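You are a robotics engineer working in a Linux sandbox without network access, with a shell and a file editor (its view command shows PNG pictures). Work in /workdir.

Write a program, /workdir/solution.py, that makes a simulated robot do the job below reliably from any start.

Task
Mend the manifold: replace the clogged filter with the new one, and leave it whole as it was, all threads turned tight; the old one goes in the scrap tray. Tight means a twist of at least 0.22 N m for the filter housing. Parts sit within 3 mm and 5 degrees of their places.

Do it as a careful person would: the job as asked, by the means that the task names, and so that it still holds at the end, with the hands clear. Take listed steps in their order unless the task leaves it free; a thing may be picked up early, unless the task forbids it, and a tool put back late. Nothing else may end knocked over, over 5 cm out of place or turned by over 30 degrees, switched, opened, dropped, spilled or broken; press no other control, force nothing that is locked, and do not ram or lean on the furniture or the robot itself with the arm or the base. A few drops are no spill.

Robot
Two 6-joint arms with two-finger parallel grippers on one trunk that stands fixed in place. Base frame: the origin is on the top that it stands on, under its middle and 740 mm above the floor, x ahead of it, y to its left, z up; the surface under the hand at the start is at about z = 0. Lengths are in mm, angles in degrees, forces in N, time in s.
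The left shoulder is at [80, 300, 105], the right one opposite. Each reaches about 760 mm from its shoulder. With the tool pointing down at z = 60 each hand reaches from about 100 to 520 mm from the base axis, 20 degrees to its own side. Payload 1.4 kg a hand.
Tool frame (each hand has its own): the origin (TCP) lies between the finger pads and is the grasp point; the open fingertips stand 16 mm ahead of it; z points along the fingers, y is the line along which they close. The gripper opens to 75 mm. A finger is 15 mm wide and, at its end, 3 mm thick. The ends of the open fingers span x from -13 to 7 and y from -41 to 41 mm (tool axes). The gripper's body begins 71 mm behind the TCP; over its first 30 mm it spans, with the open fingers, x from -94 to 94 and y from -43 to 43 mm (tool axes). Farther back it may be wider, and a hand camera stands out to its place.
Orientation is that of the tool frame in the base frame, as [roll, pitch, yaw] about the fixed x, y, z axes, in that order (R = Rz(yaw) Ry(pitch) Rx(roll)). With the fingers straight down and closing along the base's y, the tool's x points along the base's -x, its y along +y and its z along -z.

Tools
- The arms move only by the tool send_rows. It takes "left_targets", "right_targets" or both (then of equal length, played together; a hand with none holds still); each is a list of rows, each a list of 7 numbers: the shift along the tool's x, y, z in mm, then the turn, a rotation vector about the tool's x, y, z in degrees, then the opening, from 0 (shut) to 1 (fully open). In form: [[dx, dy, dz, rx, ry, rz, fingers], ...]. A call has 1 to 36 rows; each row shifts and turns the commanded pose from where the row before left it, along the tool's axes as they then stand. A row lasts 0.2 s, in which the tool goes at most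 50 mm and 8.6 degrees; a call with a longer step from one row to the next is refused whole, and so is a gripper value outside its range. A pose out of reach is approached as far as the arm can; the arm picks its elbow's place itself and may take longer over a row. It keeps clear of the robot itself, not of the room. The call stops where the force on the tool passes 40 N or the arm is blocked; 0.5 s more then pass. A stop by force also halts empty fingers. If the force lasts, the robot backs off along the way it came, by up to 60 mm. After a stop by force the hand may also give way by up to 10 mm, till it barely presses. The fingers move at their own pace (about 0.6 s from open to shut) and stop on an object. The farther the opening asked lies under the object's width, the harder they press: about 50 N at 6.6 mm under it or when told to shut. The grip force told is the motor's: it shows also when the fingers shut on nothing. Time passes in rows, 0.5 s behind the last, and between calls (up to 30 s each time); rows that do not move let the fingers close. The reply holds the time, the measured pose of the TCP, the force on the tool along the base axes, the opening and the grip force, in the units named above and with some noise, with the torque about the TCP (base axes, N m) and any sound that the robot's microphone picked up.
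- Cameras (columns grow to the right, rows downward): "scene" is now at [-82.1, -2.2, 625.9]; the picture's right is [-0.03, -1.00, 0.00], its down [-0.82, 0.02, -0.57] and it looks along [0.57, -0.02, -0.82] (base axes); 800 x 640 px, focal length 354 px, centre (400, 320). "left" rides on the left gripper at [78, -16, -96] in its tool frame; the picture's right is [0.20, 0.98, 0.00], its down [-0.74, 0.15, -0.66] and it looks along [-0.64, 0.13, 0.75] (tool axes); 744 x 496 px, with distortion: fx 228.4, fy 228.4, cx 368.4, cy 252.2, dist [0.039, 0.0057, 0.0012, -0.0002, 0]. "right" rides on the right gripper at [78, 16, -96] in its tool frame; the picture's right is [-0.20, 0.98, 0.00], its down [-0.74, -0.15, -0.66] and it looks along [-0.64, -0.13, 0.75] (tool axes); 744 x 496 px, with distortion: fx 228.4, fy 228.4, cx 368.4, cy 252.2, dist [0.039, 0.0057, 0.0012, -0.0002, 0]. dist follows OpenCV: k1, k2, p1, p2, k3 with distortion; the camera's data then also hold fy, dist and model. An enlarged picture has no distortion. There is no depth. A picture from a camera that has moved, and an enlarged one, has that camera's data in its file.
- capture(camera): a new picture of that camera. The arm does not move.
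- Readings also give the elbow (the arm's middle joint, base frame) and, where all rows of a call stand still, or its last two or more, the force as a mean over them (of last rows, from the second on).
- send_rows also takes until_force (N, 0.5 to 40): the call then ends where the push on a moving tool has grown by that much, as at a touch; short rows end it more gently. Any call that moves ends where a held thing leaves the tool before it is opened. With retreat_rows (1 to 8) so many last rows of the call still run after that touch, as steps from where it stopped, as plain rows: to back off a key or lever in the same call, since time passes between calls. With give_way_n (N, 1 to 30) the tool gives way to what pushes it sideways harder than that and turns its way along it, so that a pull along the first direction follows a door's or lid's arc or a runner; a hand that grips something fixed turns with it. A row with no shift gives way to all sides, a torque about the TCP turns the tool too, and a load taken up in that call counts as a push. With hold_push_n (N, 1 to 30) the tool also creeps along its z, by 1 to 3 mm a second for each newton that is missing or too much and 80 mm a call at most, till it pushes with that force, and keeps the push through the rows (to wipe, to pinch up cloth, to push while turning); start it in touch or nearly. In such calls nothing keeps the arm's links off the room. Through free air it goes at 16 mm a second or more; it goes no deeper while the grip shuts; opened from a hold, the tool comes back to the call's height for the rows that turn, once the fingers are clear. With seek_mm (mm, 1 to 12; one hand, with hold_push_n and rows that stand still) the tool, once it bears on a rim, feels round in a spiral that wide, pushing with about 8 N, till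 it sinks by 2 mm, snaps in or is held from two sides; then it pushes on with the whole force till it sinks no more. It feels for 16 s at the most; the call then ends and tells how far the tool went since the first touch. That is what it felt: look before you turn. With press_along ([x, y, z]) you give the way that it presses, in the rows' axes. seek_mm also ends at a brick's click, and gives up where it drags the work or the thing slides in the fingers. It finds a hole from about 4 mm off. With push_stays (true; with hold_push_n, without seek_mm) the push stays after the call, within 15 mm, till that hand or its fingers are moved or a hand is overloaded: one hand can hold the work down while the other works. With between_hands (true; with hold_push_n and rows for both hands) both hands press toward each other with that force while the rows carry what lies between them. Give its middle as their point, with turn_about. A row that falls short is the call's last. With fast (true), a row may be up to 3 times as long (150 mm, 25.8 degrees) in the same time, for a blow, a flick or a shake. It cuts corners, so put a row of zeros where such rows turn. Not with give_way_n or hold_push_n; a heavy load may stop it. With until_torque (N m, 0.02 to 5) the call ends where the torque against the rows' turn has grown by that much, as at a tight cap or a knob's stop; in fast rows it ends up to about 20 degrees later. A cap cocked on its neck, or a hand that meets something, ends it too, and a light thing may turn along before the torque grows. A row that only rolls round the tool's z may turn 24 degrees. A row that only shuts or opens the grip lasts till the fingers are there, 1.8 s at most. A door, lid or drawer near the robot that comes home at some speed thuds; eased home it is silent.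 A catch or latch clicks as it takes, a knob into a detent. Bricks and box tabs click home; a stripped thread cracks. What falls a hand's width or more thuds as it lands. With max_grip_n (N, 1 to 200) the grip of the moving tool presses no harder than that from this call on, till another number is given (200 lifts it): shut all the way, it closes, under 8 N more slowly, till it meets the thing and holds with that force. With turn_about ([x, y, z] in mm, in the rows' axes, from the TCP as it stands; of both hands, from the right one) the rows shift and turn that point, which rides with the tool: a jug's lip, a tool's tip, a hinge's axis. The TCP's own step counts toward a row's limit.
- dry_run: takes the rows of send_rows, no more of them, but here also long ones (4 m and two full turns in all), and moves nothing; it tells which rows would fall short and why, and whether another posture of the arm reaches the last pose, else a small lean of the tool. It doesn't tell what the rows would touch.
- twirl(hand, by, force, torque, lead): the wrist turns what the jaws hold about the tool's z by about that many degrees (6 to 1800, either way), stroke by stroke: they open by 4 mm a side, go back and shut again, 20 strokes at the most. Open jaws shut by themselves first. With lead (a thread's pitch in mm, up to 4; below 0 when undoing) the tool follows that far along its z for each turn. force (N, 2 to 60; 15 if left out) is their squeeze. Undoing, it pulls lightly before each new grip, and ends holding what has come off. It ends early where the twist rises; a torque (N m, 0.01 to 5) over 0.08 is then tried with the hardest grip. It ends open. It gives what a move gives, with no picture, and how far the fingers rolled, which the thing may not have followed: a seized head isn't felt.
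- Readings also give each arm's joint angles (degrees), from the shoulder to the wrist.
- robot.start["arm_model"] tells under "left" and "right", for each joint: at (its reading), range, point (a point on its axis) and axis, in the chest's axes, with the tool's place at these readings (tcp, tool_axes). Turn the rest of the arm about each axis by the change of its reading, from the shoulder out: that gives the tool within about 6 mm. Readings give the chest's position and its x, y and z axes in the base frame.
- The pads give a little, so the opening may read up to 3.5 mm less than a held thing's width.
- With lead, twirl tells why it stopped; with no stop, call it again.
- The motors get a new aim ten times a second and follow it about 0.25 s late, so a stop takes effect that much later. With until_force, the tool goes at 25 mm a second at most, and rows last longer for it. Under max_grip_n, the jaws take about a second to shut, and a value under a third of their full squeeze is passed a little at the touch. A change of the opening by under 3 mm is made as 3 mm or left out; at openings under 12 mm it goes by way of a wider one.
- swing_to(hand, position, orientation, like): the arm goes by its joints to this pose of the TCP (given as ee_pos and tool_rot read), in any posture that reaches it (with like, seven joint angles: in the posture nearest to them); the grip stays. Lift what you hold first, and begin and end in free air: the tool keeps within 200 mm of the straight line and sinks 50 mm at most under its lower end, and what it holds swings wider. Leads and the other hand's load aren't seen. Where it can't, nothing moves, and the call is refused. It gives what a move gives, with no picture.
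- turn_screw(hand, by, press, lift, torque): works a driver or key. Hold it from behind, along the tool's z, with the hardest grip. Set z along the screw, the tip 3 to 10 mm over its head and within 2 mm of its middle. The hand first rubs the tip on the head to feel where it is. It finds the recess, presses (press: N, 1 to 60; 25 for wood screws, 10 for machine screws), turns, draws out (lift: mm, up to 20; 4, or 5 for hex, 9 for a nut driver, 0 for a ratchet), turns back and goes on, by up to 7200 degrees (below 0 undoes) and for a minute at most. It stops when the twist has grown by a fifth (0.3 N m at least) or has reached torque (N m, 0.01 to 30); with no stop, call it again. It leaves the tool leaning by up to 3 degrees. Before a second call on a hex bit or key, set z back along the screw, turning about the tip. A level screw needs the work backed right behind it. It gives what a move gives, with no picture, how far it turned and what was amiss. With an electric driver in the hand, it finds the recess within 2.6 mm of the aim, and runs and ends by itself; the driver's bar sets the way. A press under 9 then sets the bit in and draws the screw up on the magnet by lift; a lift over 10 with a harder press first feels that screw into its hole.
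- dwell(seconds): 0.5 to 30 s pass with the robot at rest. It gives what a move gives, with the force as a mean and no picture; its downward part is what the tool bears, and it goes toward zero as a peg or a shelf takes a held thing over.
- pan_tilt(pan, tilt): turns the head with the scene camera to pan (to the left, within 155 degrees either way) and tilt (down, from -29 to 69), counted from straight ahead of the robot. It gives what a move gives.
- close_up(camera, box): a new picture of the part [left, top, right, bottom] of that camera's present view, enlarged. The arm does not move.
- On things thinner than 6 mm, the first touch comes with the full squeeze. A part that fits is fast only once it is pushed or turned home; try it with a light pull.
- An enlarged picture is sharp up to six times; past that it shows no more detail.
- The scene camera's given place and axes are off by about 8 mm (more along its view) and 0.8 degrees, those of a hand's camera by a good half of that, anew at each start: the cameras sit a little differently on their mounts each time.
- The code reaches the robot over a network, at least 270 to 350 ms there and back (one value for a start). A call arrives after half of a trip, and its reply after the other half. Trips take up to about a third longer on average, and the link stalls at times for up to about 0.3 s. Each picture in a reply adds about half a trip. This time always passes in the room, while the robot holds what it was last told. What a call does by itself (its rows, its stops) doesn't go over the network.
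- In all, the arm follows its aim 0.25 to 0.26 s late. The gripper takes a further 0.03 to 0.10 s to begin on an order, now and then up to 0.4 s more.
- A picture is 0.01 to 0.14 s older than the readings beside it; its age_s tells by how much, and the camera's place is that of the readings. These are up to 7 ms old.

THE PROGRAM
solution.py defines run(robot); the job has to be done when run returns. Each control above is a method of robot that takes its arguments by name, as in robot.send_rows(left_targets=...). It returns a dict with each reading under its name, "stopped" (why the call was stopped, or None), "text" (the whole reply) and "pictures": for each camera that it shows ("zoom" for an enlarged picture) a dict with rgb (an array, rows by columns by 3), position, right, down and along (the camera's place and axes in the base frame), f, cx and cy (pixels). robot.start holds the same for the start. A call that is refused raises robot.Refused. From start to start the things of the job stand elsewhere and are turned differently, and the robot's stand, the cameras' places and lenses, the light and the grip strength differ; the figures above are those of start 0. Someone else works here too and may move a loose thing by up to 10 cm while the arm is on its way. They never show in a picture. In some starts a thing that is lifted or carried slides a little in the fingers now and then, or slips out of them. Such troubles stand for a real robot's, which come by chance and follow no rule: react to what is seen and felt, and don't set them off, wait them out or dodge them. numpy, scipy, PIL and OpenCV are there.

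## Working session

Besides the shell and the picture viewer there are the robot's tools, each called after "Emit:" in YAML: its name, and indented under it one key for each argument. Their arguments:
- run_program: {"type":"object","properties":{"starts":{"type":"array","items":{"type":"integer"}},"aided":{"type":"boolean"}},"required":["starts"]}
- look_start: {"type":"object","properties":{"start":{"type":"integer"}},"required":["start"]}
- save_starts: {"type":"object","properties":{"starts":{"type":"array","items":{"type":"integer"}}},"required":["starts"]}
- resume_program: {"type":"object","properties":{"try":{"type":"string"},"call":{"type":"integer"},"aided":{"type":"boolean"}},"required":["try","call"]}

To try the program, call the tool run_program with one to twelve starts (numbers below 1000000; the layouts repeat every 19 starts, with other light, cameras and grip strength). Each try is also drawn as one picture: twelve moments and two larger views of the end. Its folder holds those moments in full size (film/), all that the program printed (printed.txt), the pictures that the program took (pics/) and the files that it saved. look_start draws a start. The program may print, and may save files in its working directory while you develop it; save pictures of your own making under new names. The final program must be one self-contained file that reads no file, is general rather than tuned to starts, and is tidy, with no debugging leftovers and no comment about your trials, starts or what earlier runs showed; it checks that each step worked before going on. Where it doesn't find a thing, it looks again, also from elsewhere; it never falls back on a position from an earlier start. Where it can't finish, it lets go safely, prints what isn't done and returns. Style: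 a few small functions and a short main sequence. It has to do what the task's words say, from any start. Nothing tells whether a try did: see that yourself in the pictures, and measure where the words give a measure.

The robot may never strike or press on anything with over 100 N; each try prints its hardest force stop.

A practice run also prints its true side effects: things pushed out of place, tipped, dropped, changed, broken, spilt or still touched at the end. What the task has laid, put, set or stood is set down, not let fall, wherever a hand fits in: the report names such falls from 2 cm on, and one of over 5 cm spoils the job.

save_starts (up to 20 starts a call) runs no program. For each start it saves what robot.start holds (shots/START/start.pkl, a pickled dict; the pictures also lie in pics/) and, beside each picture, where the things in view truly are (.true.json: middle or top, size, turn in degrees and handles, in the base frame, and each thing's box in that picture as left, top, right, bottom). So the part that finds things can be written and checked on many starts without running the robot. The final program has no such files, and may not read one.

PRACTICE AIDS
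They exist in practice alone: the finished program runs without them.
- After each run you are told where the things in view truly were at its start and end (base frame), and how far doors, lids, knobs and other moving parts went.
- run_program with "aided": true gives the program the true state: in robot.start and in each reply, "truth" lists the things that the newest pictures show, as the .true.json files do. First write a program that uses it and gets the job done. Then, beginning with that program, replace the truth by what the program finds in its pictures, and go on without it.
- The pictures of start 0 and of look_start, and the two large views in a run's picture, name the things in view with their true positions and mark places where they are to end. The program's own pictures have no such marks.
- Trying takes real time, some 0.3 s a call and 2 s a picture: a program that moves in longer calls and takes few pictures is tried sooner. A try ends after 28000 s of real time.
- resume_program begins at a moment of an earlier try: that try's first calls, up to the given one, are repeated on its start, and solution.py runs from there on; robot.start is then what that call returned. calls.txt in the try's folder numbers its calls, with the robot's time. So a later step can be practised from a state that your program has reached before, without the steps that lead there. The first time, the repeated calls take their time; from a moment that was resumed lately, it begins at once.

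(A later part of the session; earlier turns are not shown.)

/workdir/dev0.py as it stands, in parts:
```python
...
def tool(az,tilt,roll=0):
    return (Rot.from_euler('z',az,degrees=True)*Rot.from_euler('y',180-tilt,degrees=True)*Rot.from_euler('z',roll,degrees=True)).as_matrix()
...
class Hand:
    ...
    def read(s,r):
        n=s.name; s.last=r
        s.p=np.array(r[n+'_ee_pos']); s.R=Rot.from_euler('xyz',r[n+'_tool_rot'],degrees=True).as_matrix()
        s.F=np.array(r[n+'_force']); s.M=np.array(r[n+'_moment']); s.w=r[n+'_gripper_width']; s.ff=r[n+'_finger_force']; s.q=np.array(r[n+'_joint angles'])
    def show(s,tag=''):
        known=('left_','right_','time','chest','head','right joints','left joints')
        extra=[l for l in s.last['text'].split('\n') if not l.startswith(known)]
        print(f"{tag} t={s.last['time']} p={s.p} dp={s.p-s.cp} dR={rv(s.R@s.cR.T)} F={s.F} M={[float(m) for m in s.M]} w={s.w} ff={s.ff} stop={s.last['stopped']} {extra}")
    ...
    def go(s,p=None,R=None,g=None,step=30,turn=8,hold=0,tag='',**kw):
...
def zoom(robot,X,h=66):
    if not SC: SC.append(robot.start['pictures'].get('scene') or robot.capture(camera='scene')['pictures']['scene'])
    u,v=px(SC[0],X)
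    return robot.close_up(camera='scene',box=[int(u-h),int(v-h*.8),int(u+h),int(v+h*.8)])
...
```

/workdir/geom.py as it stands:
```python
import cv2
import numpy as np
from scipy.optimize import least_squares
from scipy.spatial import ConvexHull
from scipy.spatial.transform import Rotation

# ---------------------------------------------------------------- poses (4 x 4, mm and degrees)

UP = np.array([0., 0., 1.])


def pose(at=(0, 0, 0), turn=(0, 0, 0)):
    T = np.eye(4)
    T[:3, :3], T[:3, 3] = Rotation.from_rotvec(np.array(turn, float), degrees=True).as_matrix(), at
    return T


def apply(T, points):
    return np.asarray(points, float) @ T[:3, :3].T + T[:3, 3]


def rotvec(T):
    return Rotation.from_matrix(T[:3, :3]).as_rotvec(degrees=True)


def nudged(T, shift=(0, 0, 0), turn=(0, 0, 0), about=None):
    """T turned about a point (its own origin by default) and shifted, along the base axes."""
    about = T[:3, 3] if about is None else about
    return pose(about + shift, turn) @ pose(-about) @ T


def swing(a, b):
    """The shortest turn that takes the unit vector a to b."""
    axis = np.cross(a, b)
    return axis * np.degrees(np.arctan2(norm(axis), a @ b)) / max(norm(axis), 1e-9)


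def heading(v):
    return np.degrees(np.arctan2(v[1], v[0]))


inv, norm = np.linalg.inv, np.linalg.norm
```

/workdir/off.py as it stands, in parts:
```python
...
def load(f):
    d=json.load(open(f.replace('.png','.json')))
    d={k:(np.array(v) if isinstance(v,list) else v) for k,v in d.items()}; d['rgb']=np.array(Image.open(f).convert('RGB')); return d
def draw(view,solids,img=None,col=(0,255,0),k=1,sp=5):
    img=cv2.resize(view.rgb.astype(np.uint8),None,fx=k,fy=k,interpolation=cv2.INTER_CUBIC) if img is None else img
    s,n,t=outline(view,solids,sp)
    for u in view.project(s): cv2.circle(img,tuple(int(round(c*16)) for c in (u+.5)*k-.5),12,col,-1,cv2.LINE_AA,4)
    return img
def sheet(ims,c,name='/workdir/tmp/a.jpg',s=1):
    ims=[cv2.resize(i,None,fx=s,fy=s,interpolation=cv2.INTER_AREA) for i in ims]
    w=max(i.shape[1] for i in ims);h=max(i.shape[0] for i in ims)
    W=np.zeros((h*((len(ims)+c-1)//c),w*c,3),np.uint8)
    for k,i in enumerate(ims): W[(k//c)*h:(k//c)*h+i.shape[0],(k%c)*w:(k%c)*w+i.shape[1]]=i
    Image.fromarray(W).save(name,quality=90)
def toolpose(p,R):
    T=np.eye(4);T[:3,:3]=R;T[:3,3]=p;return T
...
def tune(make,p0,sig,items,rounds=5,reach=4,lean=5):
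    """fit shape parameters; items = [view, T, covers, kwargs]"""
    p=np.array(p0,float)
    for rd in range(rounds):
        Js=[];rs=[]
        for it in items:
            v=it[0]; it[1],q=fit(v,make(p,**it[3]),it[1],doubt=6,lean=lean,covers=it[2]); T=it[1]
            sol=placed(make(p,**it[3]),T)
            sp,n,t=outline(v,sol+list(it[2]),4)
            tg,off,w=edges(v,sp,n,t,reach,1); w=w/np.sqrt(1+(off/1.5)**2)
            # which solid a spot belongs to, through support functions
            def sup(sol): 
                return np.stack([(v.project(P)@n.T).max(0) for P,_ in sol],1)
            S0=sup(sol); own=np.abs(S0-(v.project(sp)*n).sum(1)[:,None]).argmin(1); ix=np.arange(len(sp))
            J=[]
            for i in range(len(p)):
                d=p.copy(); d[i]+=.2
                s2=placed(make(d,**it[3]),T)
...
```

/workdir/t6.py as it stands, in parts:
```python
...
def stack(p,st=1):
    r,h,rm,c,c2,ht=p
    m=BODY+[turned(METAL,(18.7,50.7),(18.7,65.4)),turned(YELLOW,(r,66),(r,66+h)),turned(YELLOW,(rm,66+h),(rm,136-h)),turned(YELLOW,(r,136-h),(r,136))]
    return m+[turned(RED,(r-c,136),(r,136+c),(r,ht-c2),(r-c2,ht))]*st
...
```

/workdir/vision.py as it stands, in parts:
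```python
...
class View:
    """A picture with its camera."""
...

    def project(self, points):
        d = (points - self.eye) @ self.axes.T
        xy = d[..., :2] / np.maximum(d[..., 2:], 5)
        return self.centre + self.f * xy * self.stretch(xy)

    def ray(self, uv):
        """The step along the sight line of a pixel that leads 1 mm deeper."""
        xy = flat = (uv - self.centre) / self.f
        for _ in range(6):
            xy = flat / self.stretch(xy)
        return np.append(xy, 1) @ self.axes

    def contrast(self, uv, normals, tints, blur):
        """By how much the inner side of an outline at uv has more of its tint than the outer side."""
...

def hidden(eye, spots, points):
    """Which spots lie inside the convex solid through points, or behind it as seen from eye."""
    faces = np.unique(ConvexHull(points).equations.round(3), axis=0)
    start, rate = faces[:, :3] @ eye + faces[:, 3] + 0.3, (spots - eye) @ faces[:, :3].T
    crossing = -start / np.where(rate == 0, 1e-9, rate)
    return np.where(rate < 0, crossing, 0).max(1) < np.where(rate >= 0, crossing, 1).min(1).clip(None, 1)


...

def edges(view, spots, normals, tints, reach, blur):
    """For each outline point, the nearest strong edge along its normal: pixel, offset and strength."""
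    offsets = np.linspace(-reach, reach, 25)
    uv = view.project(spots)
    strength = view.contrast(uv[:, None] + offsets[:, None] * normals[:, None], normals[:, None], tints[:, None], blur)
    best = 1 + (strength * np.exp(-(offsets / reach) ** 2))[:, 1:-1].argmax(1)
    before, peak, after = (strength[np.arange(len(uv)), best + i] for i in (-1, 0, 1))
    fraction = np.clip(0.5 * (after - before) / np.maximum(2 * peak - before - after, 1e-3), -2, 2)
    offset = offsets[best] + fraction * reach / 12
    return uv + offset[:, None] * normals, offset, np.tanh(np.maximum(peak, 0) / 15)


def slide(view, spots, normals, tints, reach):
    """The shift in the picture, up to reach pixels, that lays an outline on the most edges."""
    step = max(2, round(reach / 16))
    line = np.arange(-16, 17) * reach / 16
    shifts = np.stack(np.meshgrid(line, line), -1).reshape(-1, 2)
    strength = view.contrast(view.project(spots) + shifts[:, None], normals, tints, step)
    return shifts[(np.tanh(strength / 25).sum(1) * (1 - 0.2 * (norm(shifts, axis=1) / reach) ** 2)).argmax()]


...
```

View /workdir/start0/pics/000_scene.png

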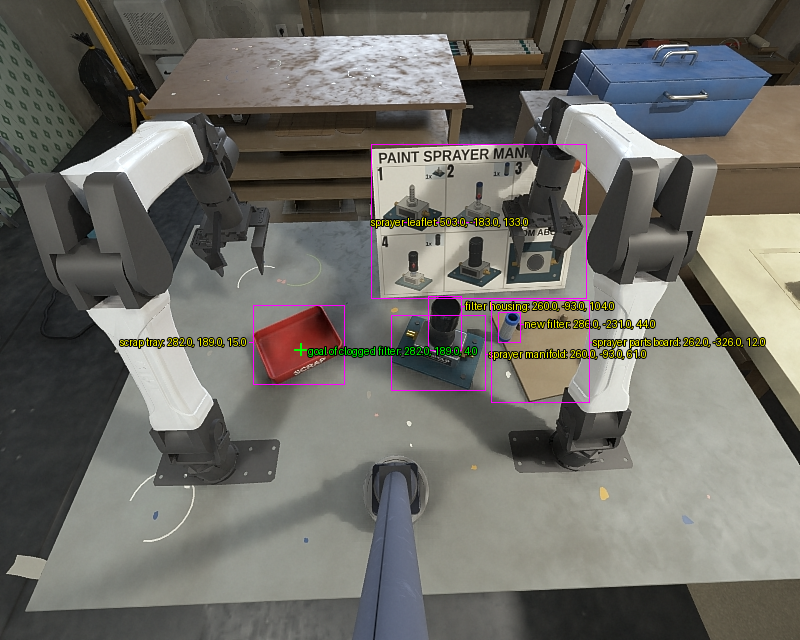

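View /workdir/tmp/a.jpg

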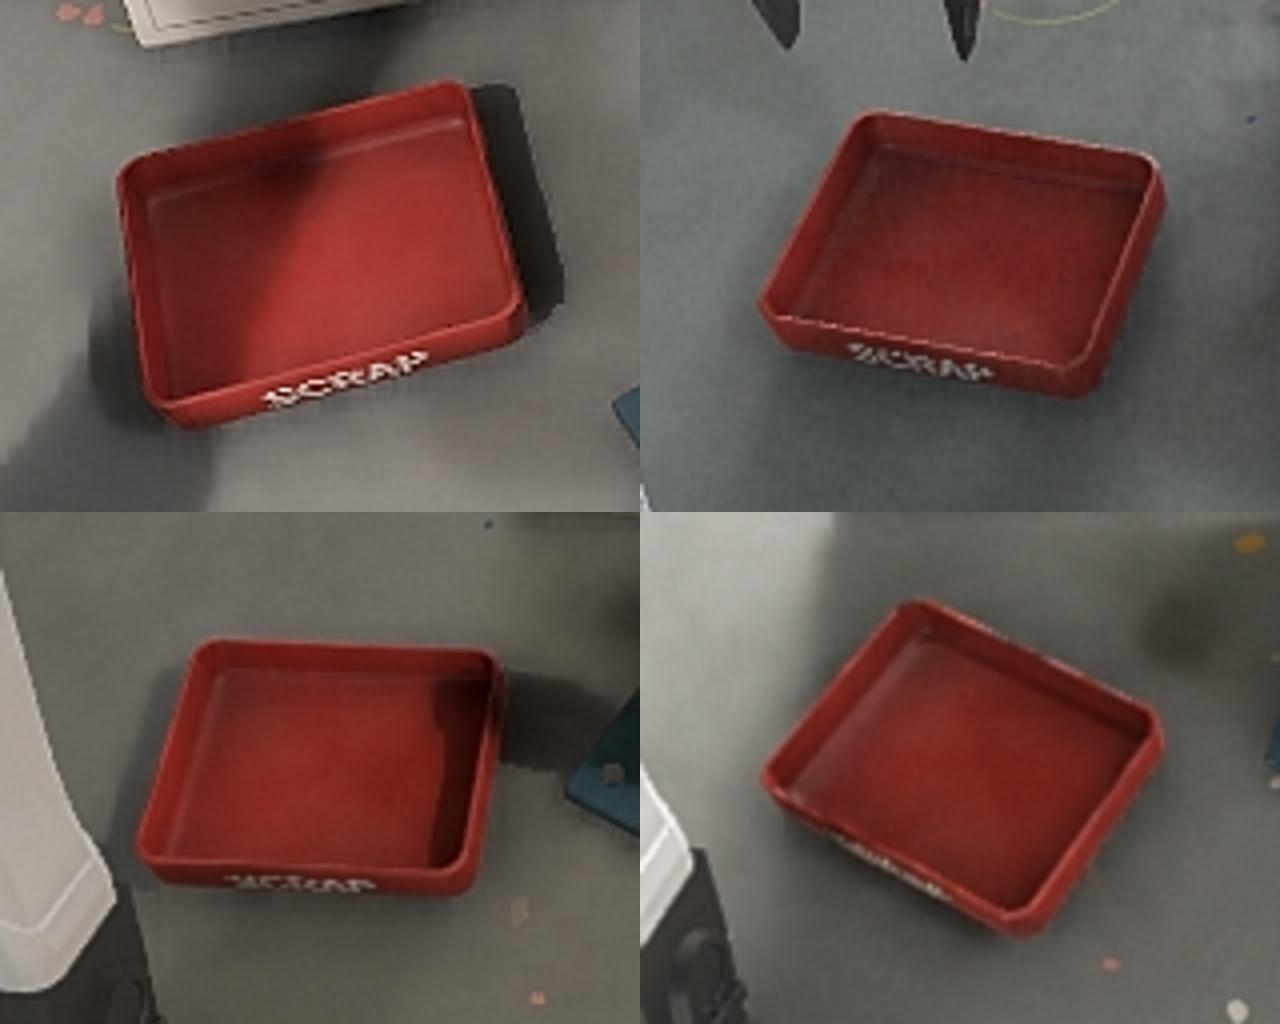

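```bash
cd /workdir && cat > shapes.py <<'E'

# ---------------------------------------------------------------- shapes
# A model is a list of convex solids (points, tint). The tint weighs red, green and blue so that the solid
# stands out from its surroundings; METAL takes any edge, and None marks a solid that only hides others.

BLUE, YELLOW, RED, DARK, METAL = (-1, 0, 1), (1, 0, -1), (1, -1, 0), (-.4, -.4, -.4), (0, 0, 0)


def turned(tint, *profile):
    """A solid of revolution about z through the given (radius, height) pairs."""
    a = np.linspace(0, 2 * np.pi, 36, endpoint=False)
    return np.concatenate([np.c_[r * np.cos(a), r * np.sin(a), 0 * a + z] for r, z in profile]), tint


def boxed(tint, *levels):
    """A solid through rectangles (x from, x to, y from, y to, height)."""
    return np.array([(x, y, z) for x0, x1, y0, y1, z in levels for x in (x0, x1) for y in (y0, y1)], float), tint


def placed(model, T):
    return [(apply(T, points), tint) for points, tint in model]


def cover(model):
    return [(points, None) for points, _ in model]


def corners(model):
    return np.concatenate([points for points, _ in model])


def middle(model):
    points = corners([solid for solid in model if solid[1] is not None])
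    return (points.min(0) + points.max(0)) / 2


def faces(points):
    """The planes that bound a solid: outward normals and offsets."""
    planes = ConvexHull(points).equations
    return planes[:, :3], planes[:, 3]
E
cat > models.py <<'E'


def fingers(width):
    """The two fingertips, and the rest of the fingers as covers, in the tool's frame."""
    return [solid for y, k in ((-width / 2, -1), (width / 2, 1)) for solid in (
        boxed(DARK, (-7, 4, y, y + 2.9 * k, 16), (-24.5, 4.3, y, y + 6.3 * k, -4)),
        boxed(None, (-25, 5, y - 0.5 * k, y + 7 * k, -2), (-25, 20, y, y + 30 * k, -60)))]


def filter_model(ends, mesh):
    return [turned(ends, (13.5, 0), (13.5, 9)), turned(mesh, (13, 9), (13, 61)), turned(ends, (13.5, 61), (13.5, 70))]


BRASS, BOLT = [turned(YELLOW, (9.5, 45), (9.5, 53.4)), turned(YELLOW, (6.2, 53.4), (6.2, 69.1))], [turned(YELLOW, (4.4, 12), (4.4, 17))]
BODY = [boxed(BLUE, (-79.8, 79.8, -59.3, 59.3, 1), (-79.8, 79.8, -59.3, 59.3, 11.7)),
        boxed(METAL, (-44.5, 44.5, -30.8, 30.8, 11.7), (-44.5, 44.5, -30.8, 30.8, 50.2)),
        *(solid for k in (-90, 90) for solid in placed(BRASS, pose((0, 0, 31), (0, k, 0)))),
        *(solid for x in (-62.6, 62.6) for y in (-42.4, 42.4) for solid in placed(BOLT, pose((x, y, 0))))]
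POST = [turned(METAL, (18.7, 50.5), (18.7, 65.5)), turned(METAL, (8.6, 65.5), (8.6, 112), (3.9, 121))]
SHELL = [turned(DARK, (24.7, 0), (24.7, 12), (22.6, 60)), turned(DARK, (25, 60), (25, 98), (21.9, 104))]
PLUG = [turned(RED, (7.2, 0), (9, 3), (9, 9)), turned(RED, (13.5, 9), (13.5, 20.4), (13, 21))]
BASIN = [boxed(RED, *((-x, x, -y, y, z) for x, y in ((75, 50), (72, 57), (65, 60)) for z in (1, 30)))]
E
python3 - <<'E'
s=open('/workdir/vision.py').read()
a=s.index('def hidden('); b=s.index('def edges(')
s=s[:a]+'''def crossed(eye, spots, points):
    """Where the sight lines to spots enter a solid, as a share of the way there (infinite if they miss it)."""
    normals, offsets = faces(points)
    rate = (spots - eye) @ normals.T + 1e-9
    crossing = -(normals @ eye + offsets + 0.3) / rate
    entry = np.where(rate < 0, crossing, 0).max(1)
    return np.where(entry < np.where(rate > 0, crossing, np.inf).min(1), entry, np.inf)


def outline(view, solids, spacing):
    """Points, outward normals in the picture and tints along the visible outlines of solids."""
    found, owners = [], []
    for i, (points, tint) in enumerate(solids):
        if tint is not None:
            uv = view.project(points)
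            ring = cv2.convexHull(uv.astype(np.float32), returnPoints=False)[:, 0]
            ring = np.append(ring, ring[0])
            sides = np.diff(uv[ring], axis=0)
            lengths = norm(sides, axis=1) + 1e-9
            run = np.append(0, np.cumsum(lengths))
            at = np.arange(spacing / 2, min(run[-1], 6000), spacing)
            normals = (sides[:, ::-1] * [1, -1] / lengths[:, None])[np.searchsorted(run, at) - 1]
            spots = np.stack([np.interp(at, run, c) for c in points[ring].T], 1)
            found.append(np.c_[spots, normals, np.tile(tint, (len(at), 1))])
            owners += [i] * len(at)
    spots, normals, tints = np.split(np.concatenate(found), [3, 5], axis=1)
    pixels = view.project(spots)
    seen = ((pixels > 4) & (pixels < view.size - 5)).all(1)
    for i, (points, tint) in enumerate(solids):
        rest = seen & (np.array(owners) != i)
        blends = (tints[rest] == tint).all(1) & (tint != METAL)
        seen[rest] = crossed(view.eye, spots[rest], points) >= np.where(blends, np.inf, 1)
    return spots[seen], normals[seen], tints[seen]


'''+s[b:s.index('def slide(')]+'''def slide(view, model, T, doubt, covers):
    """How well a model's outline can lie on edges when it is shifted across the view by up to doubt, and that pose."""
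    about = apply(T, middle(model))
    depth, uv = view.depth(about), view.project(about)
    scale = view.f / depth
    spots, normals, tints = outline(view, placed(model, T) + covers, max(2, 3.5 * scale))
    line = np.linspace(-doubt, doubt, 31) * scale
    shifts = np.stack(np.meshgrid(line, line), -1).reshape(-1, 2)
    if len(spots) < 6:
        return 0, T
    strength = view.contrast(view.project(spots) + shifts[:, None], normals, tints, max(1, round(doubt * scale / 15)))
    scores = np.tanh(strength / 25).sum(1) / (len(spots) + 5) * (1 - 0.15 * (norm(shifts, axis=1) / line[-1]) ** 2)
    return scores.max(), nudged(T, depth * (view.ray(uv + shifts[scores.argmax()]) - view.ray(uv)))


def refine(view, model, guess, lean, covers):
    """The share of a model's outline that lies on edges once it is drawn onto them, and that pose."""
    T, centre = guess, middle(model)
    scale = view.f / view.depth(apply(T, centre))
    for reach in np.maximum(np.array([7, 5, 3, 2, 1, 0, 0]) * scale, 2.5):
        spots, normals, tints = outline(view, placed(model, T) + covers, np.clip(1.5 * scale, 2, 6))
        if len(spots) < 12:
            return 0, guess
        about = apply(T, centre)
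        targets, offset, weight = edges(view, spots, normals, tints, reach, max(1, round(reach / 6)))

        def misfit(x):
            move = nudged(np.eye(4), x[:3], x[3:], about)
            gap = ((view.project(apply(move, spots)) - targets) * normals).sum(1) / (0.25 * reach)
            return np.r_[weight * gap / np.sqrt(1 + np.abs(gap)) / (1 + gap ** 2) ** 0.2,
                         (apply(move, about) - apply(guess, centre)) / 8, 2 * rotvec(move @ T @ inv(guess)) / lean]

        x = least_squares(misfit, np.zeros(6), max_nfev=12, ftol=1e-3).x
        T = nudged(T, x[:3], x[3:], about)
    return float(np.mean(weight * np.exp(-(offset / max(1.8, 0.45 * scale)) ** 4))), T


def fit(view, model, guesses, doubt, lean=5., covers=()):
    """How well a model shows in a picture (0 to 1) and its pose there.

    doubt (mm) and lean (degrees) tell how far off the guesses may be; covers are solids that may hide it.
    """
    covers, tries = list(covers), []
    for T in guesses:
        sight = apply(T, middle(model)) - view.eye
        for deeper in (0,) if doubt < 0.07 * norm(sight) else (0, -0.5 * doubt, 0.5 * doubt):
            tries.append(slide(view, model, nudged(T, deeper * sight / norm(sight)), doubt, covers))
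    return max((refine(view, model, T, lean, covers) for _, T in sorted(tries, key=first, reverse=True)[:3]), key=first)
'''
s=s.replace('''    def project(self''','''    def depth(self, point):
        return max((point - self.eye) @ self.axes[2], 50)

    def project(self''')
open('/workdir/vision.py','w').write(s)
g=open('/workdir/geom.py').read().replace('inv, norm = np.linalg.inv, np.linalg.norm','inv, norm, first = np.linalg.inv, np.linalg.norm, itemgetter(0)').replace('import cv2','from operator import itemgetter\n\nimport cv2')
open('/workdir/geom.py','w').write(g)
E
cat > t8.py <<'E'
from off import *
import time
rng=np.random.default_rng(0)
M=BODY+placed(SHELL,pose((0,0,52))); NEW=filter_model(BLUE,METAL)
def bench(tag,v,model,G,cov,n=4):
    t0=time.time(); q,T=fit(v,model,[G],35,covers=cov); dt=time.time()-t0; c=corners(model).max(0)*[0,0,.85]; out=[]
    for k in range(n):
        d=rng.normal(size=3); d*=28/norm(d); w=rng.normal(size=3); w*=6/norm(w)
        q2,T2=fit(v,model,[nudged(T,d,w,apply(T,c))],35,covers=cov); out.append((round(q2,2),round(norm(apply(T2,c)-apply(T,c)),1)))
    print(tag,round(q,2),round(dt,2),apply(T,c)-apply(G,c),' '.join(f'{a}/{b}' for a,b in out))
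for s in (0,5,8,14):
    L=pickle.load(open(f'data/s{s}.pkl','rb')); tr={t['name']:t for t in L[0]['truth']}; m=tr['sprayer manifold']
    G=pose(np.array(m['centre'])*[1,1,0],(0,0,m['yaw'])); sh={}; f=tr['new filter']
    F=pose(f['centre'],(0,0,f['yaw']))@pose(turn=(-f['tilt'],0,0))@pose((0,0,-35))
    for x in L:
        if x['tag']=='fingers':
            P=toolpose(x['p'],x['R']); q,T=fit(View(x['pic']),fingers(x['w']),[P],15,lean=.1); sh[x['hand']]=(inv(P)@T)[:3,3]; print('fingers',q,sh[x['hand']])
        elif x['tag'] in('m_hi','m_at','m_-50','m_at_z','f_hi','f_z'):
            P=toolpose(x['p'],x['R']); v=View(x['pic'],-x['R']@sh[x['hand']]); cov=placed(cover(fingers(x['w'])),P)
            bench(f"{s} {x['tag']} {x['hand']}",v,*((M,G) if x['tag'][0]=='m' else (NEW,F)),cov)
E
time python3 t8.py
```

```text
fingers 0.7424894500786573 [ 6.52 -0.66 -2.31]
0 m_hi left 0.75 0.54 [ 6.27  6.48 -2.29] 0.75/0.1 0.75/0.0 0.75/0.1 0.75/0.0
0 m_at left 0.63 0.56 [ 7.06  4.53 -1.2 ] 0.63/0.0 0.63/0.1 0.63/0.0 0.45/0.4
0 m_at_z left 0.62 0.62 [ 6.74  4.64 -1.21] 0.32/3.4 0.62/0.0 0.61/0.0 0.61/0.0
0 m_-50 left 0.61 0.66 [5.87 4.59 0.56] 0.58/3.7 0.44/19.5 0.55/0.8 0.56/0.8
fingers 0.9537483190738204 [ 4.78 -1.69  3.53]
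0 m_hi right 0.71 0.54 [-4.87 17.21  8.35] 0.71/0.0 0.71/0.0 0.71/0.1 0.71/0.0
0 f_hi right 0.76 0.25 [ 4.13 11.56  5.23] 0.76/0.0 0.77/0.4 0.77/0.1 0.76/0.0
0 f_z right 0.8 0.28 [ 2.66 10.38  5.5 ] 0.79/0.1 0.8/0.0 0.8/0.1 0.8/0.1
fingers 0.8424209281655483 [-4.73  0.03 -0.55]
5 m_hi left 0.75 0.55 [ -6.26 -25.27  14.26] 0.75/0.0 0.75/0.0 0.75/0.1 0.75/0.1
5 m_at left 0.7 0.54 [ -6.45 -20.83  14.3 ] 0.7/0.1 0.7/0.1 0.7/0.1 0.71/0.1
5 m_at_z left 0.61 0.57 [ -6.89 -20.02  14.34] 0.61/0.2 0.61/0.0 0.62/0.2 0.61/0.1
5 m_-50 left 0.71 0.57 [ -7.51 -22.81  10.81] 0.71/0.0 0.71/0.0 0.71/0.0 0.71/0.0
fingers 0.6651262266844589 [ 2.2   1.93 -5.82]
5 m_hi right 0.74 0.55 [ 20.15 -14.51  -6.42] 0.73/0.0 0.73/0.0 0.74/0.0 0.73/0.0
5 f_hi right 0.74 0.25 [  0.13  -5.39 -10.02] 0.74/0.3 0.74/0.1 0.69/10.1 0.74/0.2
5 f_z right 0.67 0.28 [  2.26  -3.5  -10.49] 0.66/0.2 0.67/0.1 0.62/5.6 0.62/5.8
fingers 0.8458604878713704 [-2.2  -0.91  2.74]
8 m_hi left 0.67 0.53 [ -6.08 -12.26   6.66] 0.67/0.0 0.67/0.0 0.67/0.1 0.67/0.0
8 m_at left 0.67 0.61 [-3.89 -9.84  6.83] 0.67/0.1 0.67/0.0 0.67/0.1 0.67/0.1
8 m_at_z left 0.65 0.62 [-4.05 -9.58  7.17] 0.64/0.1 0.64/0.0 0.65/0.0 0.65/0.0
8 m_-50 left 0.69 0.58 [-5.23 -9.12  6.45] 0.69/0.1 0.69/0.0 0.69/0.1 0.69/0.1
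fingers 0.9611359389346597 [ 5.7   1.28 -3.51]
8 m_hi right 0.75 0.53 [-7.21 20.94 12.2 ] 0.75/0.1 0.75/0.1 0.75/0.1 0.75/0.1
8 f_hi right 0.79 0.22 [10.34  3.16  7.32] 0.79/0.1 0.79/0.1 0.79/0.1 0.79/0.1
8 f_z right 0.78 0.24 [8.56 2.65 8.16] 0.76/0.1 0.79/0.0 0.78/0.1 0.78/0.1
fingers 0.7894446942755757 [ 2.82 -1.71 -2.47]
14 m_hi left 0.66 0.5 [-0.26 -8.59  4.53] 0.66/0.1 0.66/0.0 0.66/0.1 0.66/0.0
14 m_at left 0.66 0.59 [-0.54 -5.52  4.79] 0.66/0.0 0.65/0.0 0.65/0.0 0.66/0.0
14 m_at_z left 0.63 0.53 [-0.73 -5.23  4.96] 0.64/0.0 0.63/0.1 0.64/0.0 0.63/0.0
14 m_-50 left 0.59 0.56 [-2.36 -6.42  3.94] 0.59/0.5 0.33/37.7 0.58/0.5 0.58/0.6
fingers 0.9645679338604145 [  6.99  -0.3  -11.7 ]
14 m_hi right 0.71 0.54 [-6.59 19.12 12.51] 0.51/19.1 0.72/0.2 0.7/0.2 0.71/0.1
14 f_hi right 0.78 0.21 [6.87 5.68 7.35] 0.78/0.2 0.6/3.9 0.78/0.1 0.78/0.0
14 f_z right 0.61 0.26 [9.68 6.81 3.64] 0.61/0.1 0.6/0.1 0.6/0.1 0.73/6.6
real	1m8.747s
user	1m7.881s
sys	0m0.834s
```

```bash
cd /workdir && cat > t9.py <<'E'
from off import *
rng=np.random.default_rng(0)
NEW=filter_model(BLUE,METAL); ims=[]
for s in (5,14):
    L=pickle.load(open(f'data/s{s}.pkl','rb')); tr={t['name']:t for t in L[0]['truth']}; sh={}; f=tr['new filter']
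    F=pose(f['centre'],(0,0,f['yaw']))@pose(turn=(-f['tilt'],0,0))@pose((0,0,-35))
    for x in L:
        if x['tag']=='fingers':
            P=toolpose(x['p'],x['R']); q,T=fit(View(x['pic']),fingers(x['w']),[P],15,lean=.1); sh[x['hand']]=(inv(P)@T)[:3,3]
        elif x['tag'] in('f_z',):
            P=toolpose(x['p'],x['R']); v=View(x['pic'],-x['R']@sh[x['hand']]); cov=placed(cover(fingers(x['w'])),P); R=[]
            for k in range(14):
                d=rng.normal(size=3); d*=22/norm(d); w=rng.normal(size=3); w*=6/norm(w)
                q,T=fit(v,NEW,[nudged(F,d,w,apply(F,[0,0,60]))],35,covers=cov); q2,T2=refine(v,NEW,T,5,cov); R.append((q,T)); print(s,round(q,2),apply(T,[0,0,60])-apply(F,[0,0,60]),T[:2,2]*57.3,'|',round(q2,2),apply(T2,[0,0,60])-apply(F,[0,0,60]),T2[:2,2]*57.3)
            R.sort(key=first)
            for q,T in (R[0],R[-1]): ims.append(draw(v,placed(NEW,T)+cov,k=2,sp=4)[100:900,400:1100])
sheet(ims,4,s=.68)
E
python3 t9.py
```

```text
5 0.67 [  1.97  -3.45 -10.22] [4.98 2.7 ] | 0.62 [  6.09  -4.15 -14.17] [6.96 2.38]
5 0.66 [  2.59  -3.56 -10.78] [5.29 2.67] | 0.63 [  6.24  -4.11 -14.3 ] [7.06 2.44]
5 0.66 [  1.94  -3.42 -10.14] [5.   2.72] | 0.61 [  6.39  -4.05 -14.42] [7.13 2.54]
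5 0.64 [  2.55  -3.53 -10.76] [5.29 2.69] | 0.62 [  6.2   -4.09 -14.25] [7.03 2.47]
5 0.67 [  2.18  -3.47 -10.37] [5.11 2.71] | 0.62 [  6.13  -4.24 -14.21] [6.98 2.3 ]
5 0.62 [  6.32  -4.14 -14.37] [7.09 2.44] | 0.63 [  6.35  -4.15 -14.44] [7.06 2.43]
5 0.67 [  2.07  -3.46 -10.3 ] [5.04 2.7 ] | 0.63 [  6.27  -4.18 -14.34] [7.04 2.37]
5 0.63 [  6.3   -4.17 -14.34] [7.07 2.37] | 0.61 [  6.43  -4.04 -14.45] [7.14 2.52]
5 0.67 [  2.25  -3.48 -10.45] [5.16 2.71] | 0.62 [  5.9   -4.1  -13.99] [6.87 2.42]
5 0.67 [  1.79  -3.38 -10.  ] [4.93 2.72] | 0.61 [  6.38  -4.05 -14.42] [7.13 2.54]
5 0.66 [  2.37  -3.47 -10.57] [5.2  2.71] | 0.63 [  6.32  -4.04 -14.36] [7.09 2.51]
5 0.66 [  2.1   -3.47 -10.31] [5.09 2.69] | 0.63 [  5.92  -4.17 -14.02] [6.87 2.33]
5 0.67 [  2.01  -3.45 -10.22] [5.05 2.71] | 0.63 [  6.15  -4.16 -14.23] [6.99 2.38]
5 0.67 [  2.04  -3.43 -10.26] [5.05 2.72] | 0.6 [  6.42  -4.28 -14.48] [7.1  2.29]
14 0.74 [4.62 5.87 7.72] [-2.86 -2.78] | 0.73 [4.75 5.84 7.68] [-2.76 -2.8 ]
14 0.6 [9.7  6.84 3.59] [-0.66 -2.15] | 0.62 [9.68 6.61 3.64] [-0.64 -2.38]
14 0.6 [9.73 6.84 3.59] [-0.67 -2.13] | 0.61 [9.47 6.74 3.72] [-0.82 -2.25]
14 0.61 [9.6  6.81 3.67] [-0.72 -2.15] | 0.6 [9.69 6.82 3.6 ] [-0.67 -2.15]
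14 0.74 [4.6  5.87 7.74] [-2.87 -2.78] | 0.73 [4.75 5.84 7.66] [-2.78 -2.81]
14 0.6 [9.72 6.65 3.61] [-0.64 -2.36] | 0.61 [9.49 6.72 3.73] [-0.78 -2.26]
14 0.62 [9.61 6.79 3.65] [-0.73 -2.18] | 0.62 [9.68 6.63 3.64] [-0.66 -2.37]
14 0.72 [4.6  5.8  7.77] [-2.86 -2.84] | 0.73 [4.64 5.82 7.74] [-2.83 -2.83]
14 0.62 [9.68 6.63 3.61] [-0.65 -2.35] | 0.61 [9.5  6.74 3.72] [-0.78 -2.26]
14 0.44 [3.88 5.93 6.45] [ 4.86 -3.02] | 0.41 [4.26 5.94 6.23] [ 5.13 -3.01]
14 0.73 [4.53 5.86 7.78] [-2.91 -2.78] | 0.73 [4.68 5.84 7.71] [-2.81 -2.82]
14 0.6 [9.67 6.85 3.6 ] [-0.7  -2.13] | 0.6 [9.46 6.74 3.74] [-0.81 -2.26]
14 0.61 [9.66 6.81 3.64] [-0.7  -2.14] | 0.61 [9.68 6.78 3.62] [-0.67 -2.21]
14 0.61 [9.71 6.68 3.61] [-0.65 -2.32] | 0.6 [9.48 6.75 3.72] [-0.8  -2.24]
```

View /workdir/tmp/a.jpg

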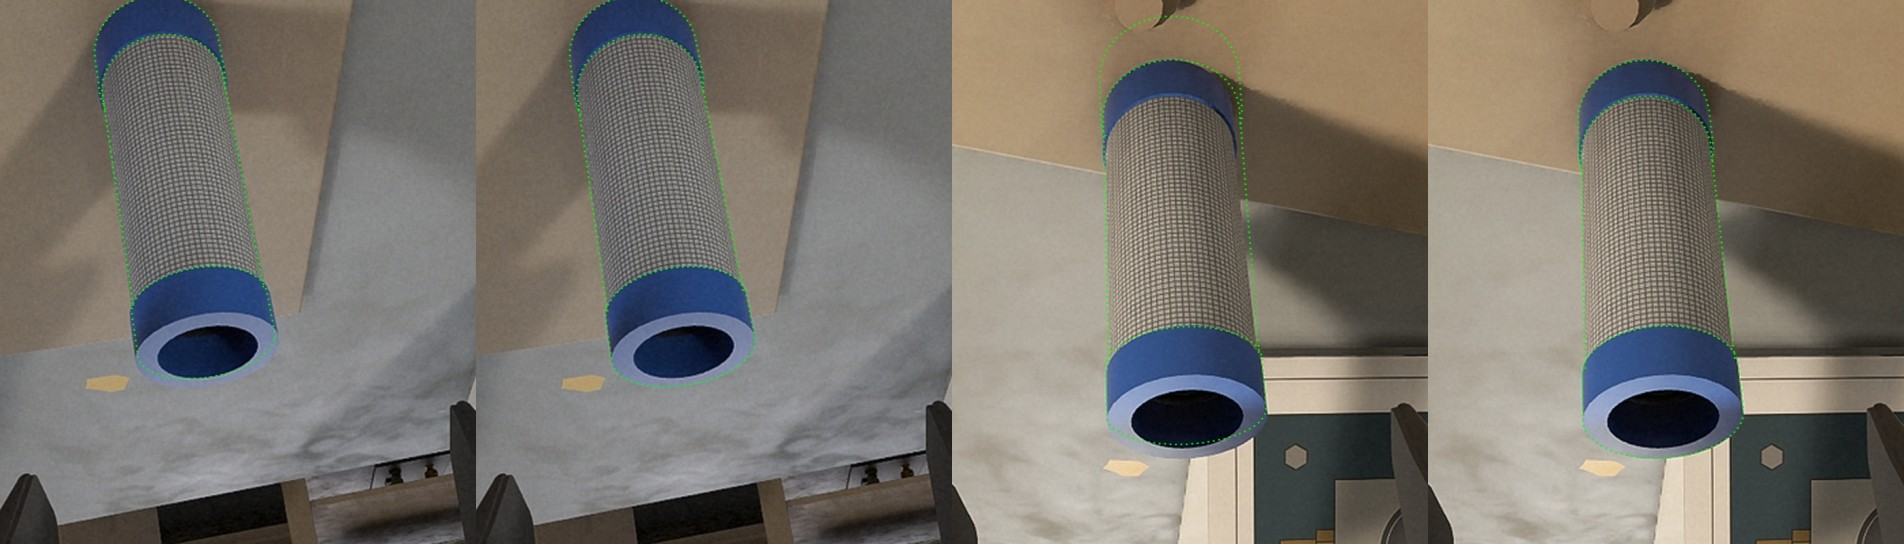

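```bash
cd /workdir && python3 - <<'E'
s=open('/workdir/vision.py').read()
a=s.index('def edges('); b=s.index('def slide(')
s=s[:a]+'''def edges(view, spots, normals, tints, reach):
    """For each outline point, the nearest clear edge along its normal: pixel, offset and weight."""
    offsets, uv = np.linspace(-reach, reach, 25), view.project(spots)
    strength = view.contrast(uv[:, None] + offsets[:, None] * normals[:, None], normals[:, None], tints[:, None],
                             max(1, round(reach / 6)))
    before, peak, after = strength[:, :-2], strength[:, 1:-1], strength[:, 2:]
    weight = np.tanh(peak / 15) * (peak > np.maximum(before, after).clip(0))
    offset = offsets[1:-1] + (after - before) / np.maximum(2 * peak - before - after, 1e-3) * reach / 24
    best = np.arange(len(uv)), (weight * np.abs(peak) ** 0.3 * np.exp(-2 * (offsets[1:-1] / reach) ** 2)).argmax(1)
    offset = offset[best].clip(-reach, reach)
    return uv + offset[:, None] * normals, offset, weight[best]


'''+s[b:]
s=s.replace('edges(view, spots, normals, tints, reach, max(1, round(reach / 6)))','edges(view, spots, normals, tints, reach)')
s=s.replace('def refine(view, model, guess, lean, covers):','def refine(view, model, guess, doubt, lean, covers):').replace('np.array([7, 5, 3, 2, 1, 0, 0]) * scale','min(doubt, 8) * np.array([1, .7, .4, .25, .12, 0, 0]) * scale').replace('refine(view, model, T, lean, covers)','refine(view, model, T, doubt, lean, covers)')
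open('/workdir/vision.py','w').write(s)
s=open('/workdir/models.py').read()
s=s.replace('''    return [turned(ends, (13.5, 0), (13.5, 9)), turned(mesh, (13, 9), (13, 61)), turned(ends, (13.5, 61), (13.5, 70))]''','''    return [turned(ends, (13.5, 0), (13.5, 9)), turned(mesh, (13, 9), (13, 61)), turned(ends, (13.5, 61), (13.5, 70)),
            turned(DARK, (9.4, 0), (9.4, 0.1)), turned(DARK, (9.4, 69.9), (9.4, 70))]''')
open('/workdir/models.py','w').write(s)
s=open('/workdir/off.py').read().replace('it[1],q=fit(v,make(p,**it[3]),it[1],doubt=6','q,it[1]=fit(v,make(p,**it[3]),[it[1]],doubt=4').replace('edges(v,sp,n,t,reach,1)','edges(v,sp,n,t,reach)')
open('/workdir/off.py','w').write(s)
E
sed -i 's/filter_model(BLUE,METAL)/filter_model(BLUE,None)/' t8.py t9.py; sed -i 's/refine(v,NEW,T,5,cov)/refine(v,NEW,T,8,5,cov)/' t9.py; python3 t9.py | cut -c1-110 | awk 'NR%2'; time python3 t8.py
```

```text
5 0.84 [ 1.32 -3.33 -9.55] [4.81 2.69] | 0.84 [ 1.35 -3.34 -9.56] [4.85 2.74]
5 0.84 [ 1.36 -3.34 -9.57] [4.83 2.74] | 0.84 [ 1.35 -3.33 -9.57] [4.82 2.72]
5 0.84 [ 1.42 -3.35 -9.63] [4.88 2.69] | 0.84 [ 1.37 -3.34 -9.57] [4.85 2.73]
5 0.84 [ 1.31 -3.32 -9.53] [4.82 2.7 ] | 0.84 [ 1.37 -3.34 -9.58] [4.86 2.73]
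5 0.84 [ 1.44 -3.37 -9.63] [4.86 2.69] | 0.84 [ 1.36 -3.34 -9.57] [4.86 2.73]
5 0.85 [ 1.36 -3.32 -9.58] [4.83 2.73] | 0.84 [ 1.36 -3.33 -9.58] [4.82 2.73]
5 0.84 [ 1.34 -3.34 -9.56] [4.82 2.73] | 0.84 [ 1.4  -3.34 -9.59] [4.87 2.73]
14 0.89 [4.38 5.84 7.95] [-2.87 -2.79] | 0.88 [4.46 5.84 7.9 ] [-2.81 -2.83]
14 0.88 [4.42 5.84 7.93] [-2.81 -2.79] | 0.89 [4.46 5.83 7.91] [-2.81 -2.79]
14 0.89 [4.36 5.83 7.96] [-2.87 -2.8 ] | 0.88 [4.41 5.84 7.93] [-2.81 -2.82]
14 0.89 [4.38 5.83 7.95] [-2.86 -2.81] | 0.88 [4.42 5.84 7.92] [-2.81 -2.82]
14 0.88 [4.45 5.84 7.91] [-2.81 -2.8 ] | 0.89 [4.46 5.83 7.91] [-2.81 -2.8 ]
14 0.89 [4.36 5.83 7.96] [-2.88 -2.79] | 0.88 [4.41 5.84 7.93] [-2.82 -2.84]
14 0.89 [4.42 5.83 7.93] [-2.79 -2.82] | 0.88 [4.42 5.84 7.92] [-2.84 -2.79]
fingers 0.7299560443890142 [ 6.52 -0.65 -2.28]
0 m_hi left 0.75 0.4 [ 6.25  6.51 -2.25] 0.75/0.0 0.75/0.0 0.75/0.1 0.75/0.0
0 m_at left 0.62 0.52 [ 7.05  4.57 -1.19] 0.63/0.0 0.63/0.1 0.63/0.1 0.63/0.1
0 m_at_z left 0.6 0.49 [ 6.7   4.71 -1.19] 0.31/5.9 0.61/0.1 0.6/0.1 0.6/0.1
0 m_-50 left 0.57 0.47 [5.4  8.27 1.43] 0.57/0.2 0.43/17.0 0.57/0.2 0.6/3.8
fingers 0.9295933034502345 [ 4.77 -1.69  3.58]
0 m_hi right 0.69 0.42 [-4.92 17.17  8.4 ] 0.69/0.0 0.69/0.0 0.69/0.0 0.69/0.0
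0 f_hi right 0.9 0.18 [ 4.14 11.57  5.3 ] 0.91/0.1 0.91/0.2 0.91/0.1 0.91/0.2
0 f_z right 0.93 0.2 [ 2.51 10.34  5.69] 0.92/0.0 0.93/0.1 0.93/0.0 0.93/0.2
fingers 0.8326472263105544 [-4.73  0.03 -0.54]
5 m_hi left 0.75 0.41 [ -6.26 -25.28  14.25] 0.75/0.0 0.75/0.0 0.75/0.1 0.75/0.1
5 m_at left 0.69 0.44 [ -6.47 -20.78  14.31] 0.69/0.1 0.69/0.1 0.69/0.1 0.69/0.1
5 m_at_z left 0.6 0.46 [ -6.91 -20.02  14.35] 0.6/0.0 0.6/0.0 0.6/0.0 0.6/0.1
5 m_-50 left 0.72 0.48 [ -7.51 -22.81  10.81] 0.72/0.0 0.72/0.1 0.72/0.0 0.72/0.0
fingers 0.6605182342037544 [ 2.2   1.93 -5.81]
5 m_hi right 0.73 0.4 [ 20.13 -14.55  -6.41] 0.72/0.0 0.72/0.0 0.73/0.0 0.72/0.0
5 f_hi right 0.93 0.17 [  0.28  -5.41 -10.08] 0.93/0.0 0.93/0.2 0.93/0.1 0.93/0.1
5 f_z right 0.84 0.22 [ 1.35 -3.37 -9.6 ] 0.84/0.0 0.84/0.0 0.84/0.0 0.85/0.0
fingers 0.832767934044945 [-2.2  -0.91  2.74]
8 m_hi left 0.67 0.41 [ -6.07 -12.28   6.65] 0.67/0.1 0.67/0.1 0.67/0.0 0.67/0.0
8 m_at left 0.66 0.47 [-3.87 -9.87  6.8 ] 0.66/0.0 0.66/0.0 0.66/0.1 0.66/0.2
8 m_at_z left 0.63 0.5 [-4.03 -9.61  7.12] 0.63/0.1 0.63/0.0 0.64/0.0 0.63/0.1
8 m_-50 left 0.7 0.46 [-5.2  -9.05  6.55] 0.69/0.1 0.7/0.0 0.7/0.1 0.7/0.2
fingers 0.9430138709844413 [ 5.7   1.28 -3.51]
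8 m_hi right 0.74 0.44 [-7.21 20.97 12.13] 0.51/0.6 0.74/0.1 0.74/0.6 0.73/0.6
8 f_hi right 0.82 0.2 [10.22  3.12  7.56] 0.34/33.7 0.83/0.1 0.82/0.1 0.74/3.9
8 f_z right 0.82 0.2 [8.39 2.58 8.34] 0.59/5.7 0.82/0.1 0.82/0.1 0.59/5.6
fingers 0.7893692524996008 [ 2.82 -1.71 -2.46]
14 m_hi left 0.66 0.41 [-0.21 -8.63  4.52] 0.66/0.1 0.66/0.0 0.66/0.0 0.66/0.0
14 m_at left 0.66 0.47 [-0.57 -5.49  4.79] 0.66/0.0 0.65/0.1 0.65/0.1 0.65/0.0
14 m_at_z left 0.62 0.44 [-0.72 -5.25  4.98] 0.62/0.0 0.62/0.0 0.62/0.0 0.28/0.4
14 m_-50 left 0.58 0.45 [-2.37 -6.32  3.97] 0.58/0.4 0.31/37.6 0.58/0.4 0.57/0.6
fingers 0.9567490345298816 [  6.98  -0.3  -11.7 ]
14 m_hi right 0.71 0.42 [-6.59 19.12 12.54] 0.5/19.2 0.71/0.5 0.57/7.1 0.71/0.0
14 f_hi right 0.94 0.18 [6.74 5.68 7.52] 0.93/0.2 0.93/0.1 0.94/0.0 0.93/0.0
14 f_z right 0.89 0.23 [4.53 5.85 7.88] 0.89/0.0 0.88/0.2 0.88/0.2 0.89/0.0
real	0m54.242s
user	0m54.877s
sys	0m0.448s
```

```bash
cd /workdir && python3 - <<'E'
s=open('/workdir/vision.py').read()
s=s.replace('''    return max((refine(view, model, T, doubt, lean, covers) for _, T in sorted(tries, key=first, reverse=True)[:3]), key=first)
''','''    tries = sorted(tries, key=first, reverse=True)[:3]
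    best = max((refine(view, model, T, doubt, lean, covers) for _, T in tries), key=first)
    return max(best, fit(view, model, best[1:], doubt / 2, lean, covers), key=first) if doubt > 20 else best
''')
open('/workdir/vision.py','w').write(s)
E
cat > t10.py <<'E'
from off import *
GRID=np.stack(np.meshgrid(np.arange(0,600,4.),np.arange(-600,600,4.),[0.],indexing='ij'),-1)[:,:,0]
def hues(view,points):
    def logs(p):
        r,g,b=np.moveaxis(np.log(10+cv2.remap(view.rgb,view.project(p).astype(np.float32),None,cv2.INTER_LINEAR,borderMode=cv2.BORDER_REPLICATE)),-1,0)
        return np.stack([r-g,b-g,g],-1)
    return logs(points)-np.median(logs(GRID[15:110,60:240]),(0,1))
out={}
for s in range(19):
    S=pickle.load(open(f'shots/{s}/start.pkl','rb')); v=View(S['pictures']['scene']); tr={t['name']:t for t in json.load(open(f'shots/{s}/pics/000_scene.true.json'))['things']}
    m=tr['sprayer manifold']; G=pose(np.array(m['centre'])*[1,1,0],(0,0,m['yaw'])); q,T=fit(v,BODY+placed(SHELL,pose((0,0,52))),[G],30)
    def col(name,T,pts): out.setdefault(name,[]).append(np.median(hues(v,apply(T,pts)[None])[0],0))
    col('plate',T,[(x,-48,12) for x in range(-50,51,10)]+[(x,48,12) for x in (-50,50)]); col('housing',T,[(x,y,156) for x in (-10,0,10) for y in (-10,0,10)]); col('hside',T,[(x,0,z) for x in (-10,0,10) for z in (90,100,110)])
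    m=tr['scrap tray']; G=pose(np.array(m['centre'])*[1,1,0],(0,0,m['yaw'])); q2,T=fit(v,BASIN,[G],30); col('tray',T,[(x,y,4) for x in (-30,0,30) for y in (-20,0,20)])
    m=tr['sprayer parts board']; G=pose(np.array(m['centre'])*[1,1,0],(0,0,m['yaw'])); col('board',G,[(x,y,9) for x in (-60,-30,0,30) for y in (-20,0,20)])
    f=tr['new filter']; F=pose(f['centre'],(0,0,f['yaw']))@pose(turn=(-f['tilt'],0,0))@pose((0,0,-35)); q3,T=fit(v,filter_model(BLUE,None),[F],25); col('ring',T,[(12*np.cos(a),12*np.sin(a),69) for a in range(7)])
    print(s,round(q,2),round(q2,2),round(q3,2),end='; ')
for k,x in out.items(): print('\n',k,np.mean(x,0),np.std(x,0),np.min(x,0),np.max(x,0),end='')
v=View(load('data/010/197_scene.png')); sheet([v.rgb.astype(np.uint8)[200:450,200:600]],1,s=3)
v=View(load('data/009/170_scene.png')); M=BODY+POST+placed(filter_model(YELLOW,YELLOW),pose((0,0,66))); q,T=fit(v,M,[pose((327,-41,0),(0,0,-66))],30); print(q,hues(v,apply(T,[(0,0,z) for z in range(85,125,5)])[None])[0])
v=View(load('data/010/197_scene.png')); H=hues(v,GRID); k=np.unravel_index((H[90:130,100:130,0]).argmax(),(40,30)); print(H[90+k[0]-1:92+k[0],100+k[1]])
E
python3 t10.py
```

```text
0 0.77 0.93 0.8; 1 0.79 0.71 0.84; 2 0.81 0.72 0.87; 3 0.83 0.96 0.89; 4 0.76 0.91 0.93; 5 0.77 0.94 0.93; 6 0.72 0.93 0.89; 7 0.79 0.52 0.94; 8 0.81 0.95 0.88; 9 0.75 0.93 0.85; 10 0.69 0.92 0.86; 11 0.79 0.91 0.87; 12 0.74 0.89 0.85; 13 0.82 0.97 0.9; 14 0.64 0.86 0.87; 15 0.79 0.87 0.86; 16 0.75 0.92 0.88; 17 0.74 0.91 0.72; 18 0.75 0.91 0.77; 
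 plate [-0.24  0.13 -0.61] [0.02 0.02 0.23] [-0.27  0.09 -1.1 ] [-0.21  0.15 -0.25]
 housing [-0.01  0.07 -0.91] [0.02 0.03 0.26] [-0.06  0.   -1.48] [ 0.04  0.13 -0.29]
 hside [-0.04  0.08 -1.11] [0.01 0.01 0.1 ] [-0.06  0.05 -1.3 ] [-0.02  0.11 -0.92]
 tray [ 0.94 -0.07 -0.63] [0.03 0.01 0.08] [ 0.87 -0.11 -0.84] [ 0.97 -0.04 -0.51]
 board [ 0.09 -0.13  0.22] [0.01 0.02 0.1 ] [ 0.07 -0.16  0.02] [ 0.11 -0.09  0.48]
 ring [-0.21  0.39 -0.08] [0.07 0.07 0.18] [-0.36  0.22 -0.48] [-0.06  0.51  0.44]0.5546453308643418 [[ 0.06 -0.22 -0.1 ]
 [ 0.09 -0.25 -0.26]
 [ 0.07 -0.25 -0.21]
 [ 0.09 -0.24 -0.24]
 [ 0.1  -0.2  -0.2 ]
 [ 0.09 -0.21 -0.28]
 [ 0.09 -0.2  -0.28]
 [ 0.16 -0.23 -0.42]]
[[ 0.71 -0.57 -0.59]
 [ 0.81 -0.76 -0.64]
 [ 0.77 -0.73 -0.5 ]]
```

```bash
cd /workdir
cat > e5.py <<'E'
def eul(R): return [float(x) for x in Rot.from_matrix(R).as_euler('xyz',degrees=True)]
def sw(h,p,R,tag):
    t=h.last['time']; h.read(h.robot.swing_to(hand=h.name,position=[float(x) for x in p],orientation=eul(R))); h.cp,h.cR=np.array(p,float),R; h.show(tag); h.go(hold=1,tag='  hold')
def run(robot):
    L,R=Hand(robot,'left'),Hand(robot,'right')
    for h,s in ((L,1),(R,-1)):
        a=np.radians(40*s); h.go(h.cp+[0,0,30]); sw(h,h.base+[230*np.cos(a),230*np.sin(a),160],tool(40*s,5),'park')
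        r=robot.close_up(camera=h.name,box=[270,150,470,283]); p=r['pictures']['zoom']; print({k:v for k,v in p.items() if k!='rgb'})
    p=robot.capture(camera='right')['pictures']['right']; print({k:v for k,v in p.items() if k!='rgb'})
    robot.capture(camera='scene')
    sw(R,[300,-200,230],tool(20,30),'hi')
    sw(R,[300,-150,180],tool(-90,-60),'side'); zoom(robot,[300,-200,200],100)
    sw(R,[300,-150,180],tool(90,60),'side2'); zoom(robot,[300,-200,200],100)
    sw(R,[300,-200,230],tool(20,30),'hi')
    for h,s in ((L,1),(R,-1)):
        a=np.radians(25*s); sw(h,h.base+[190*np.cos(a),190*np.sin(a),170],tool(25*s,20),'park2')
    robot.capture(camera='scene')
E
cat dev0.py e5.py > solution.py
```

```text
(no output)
```

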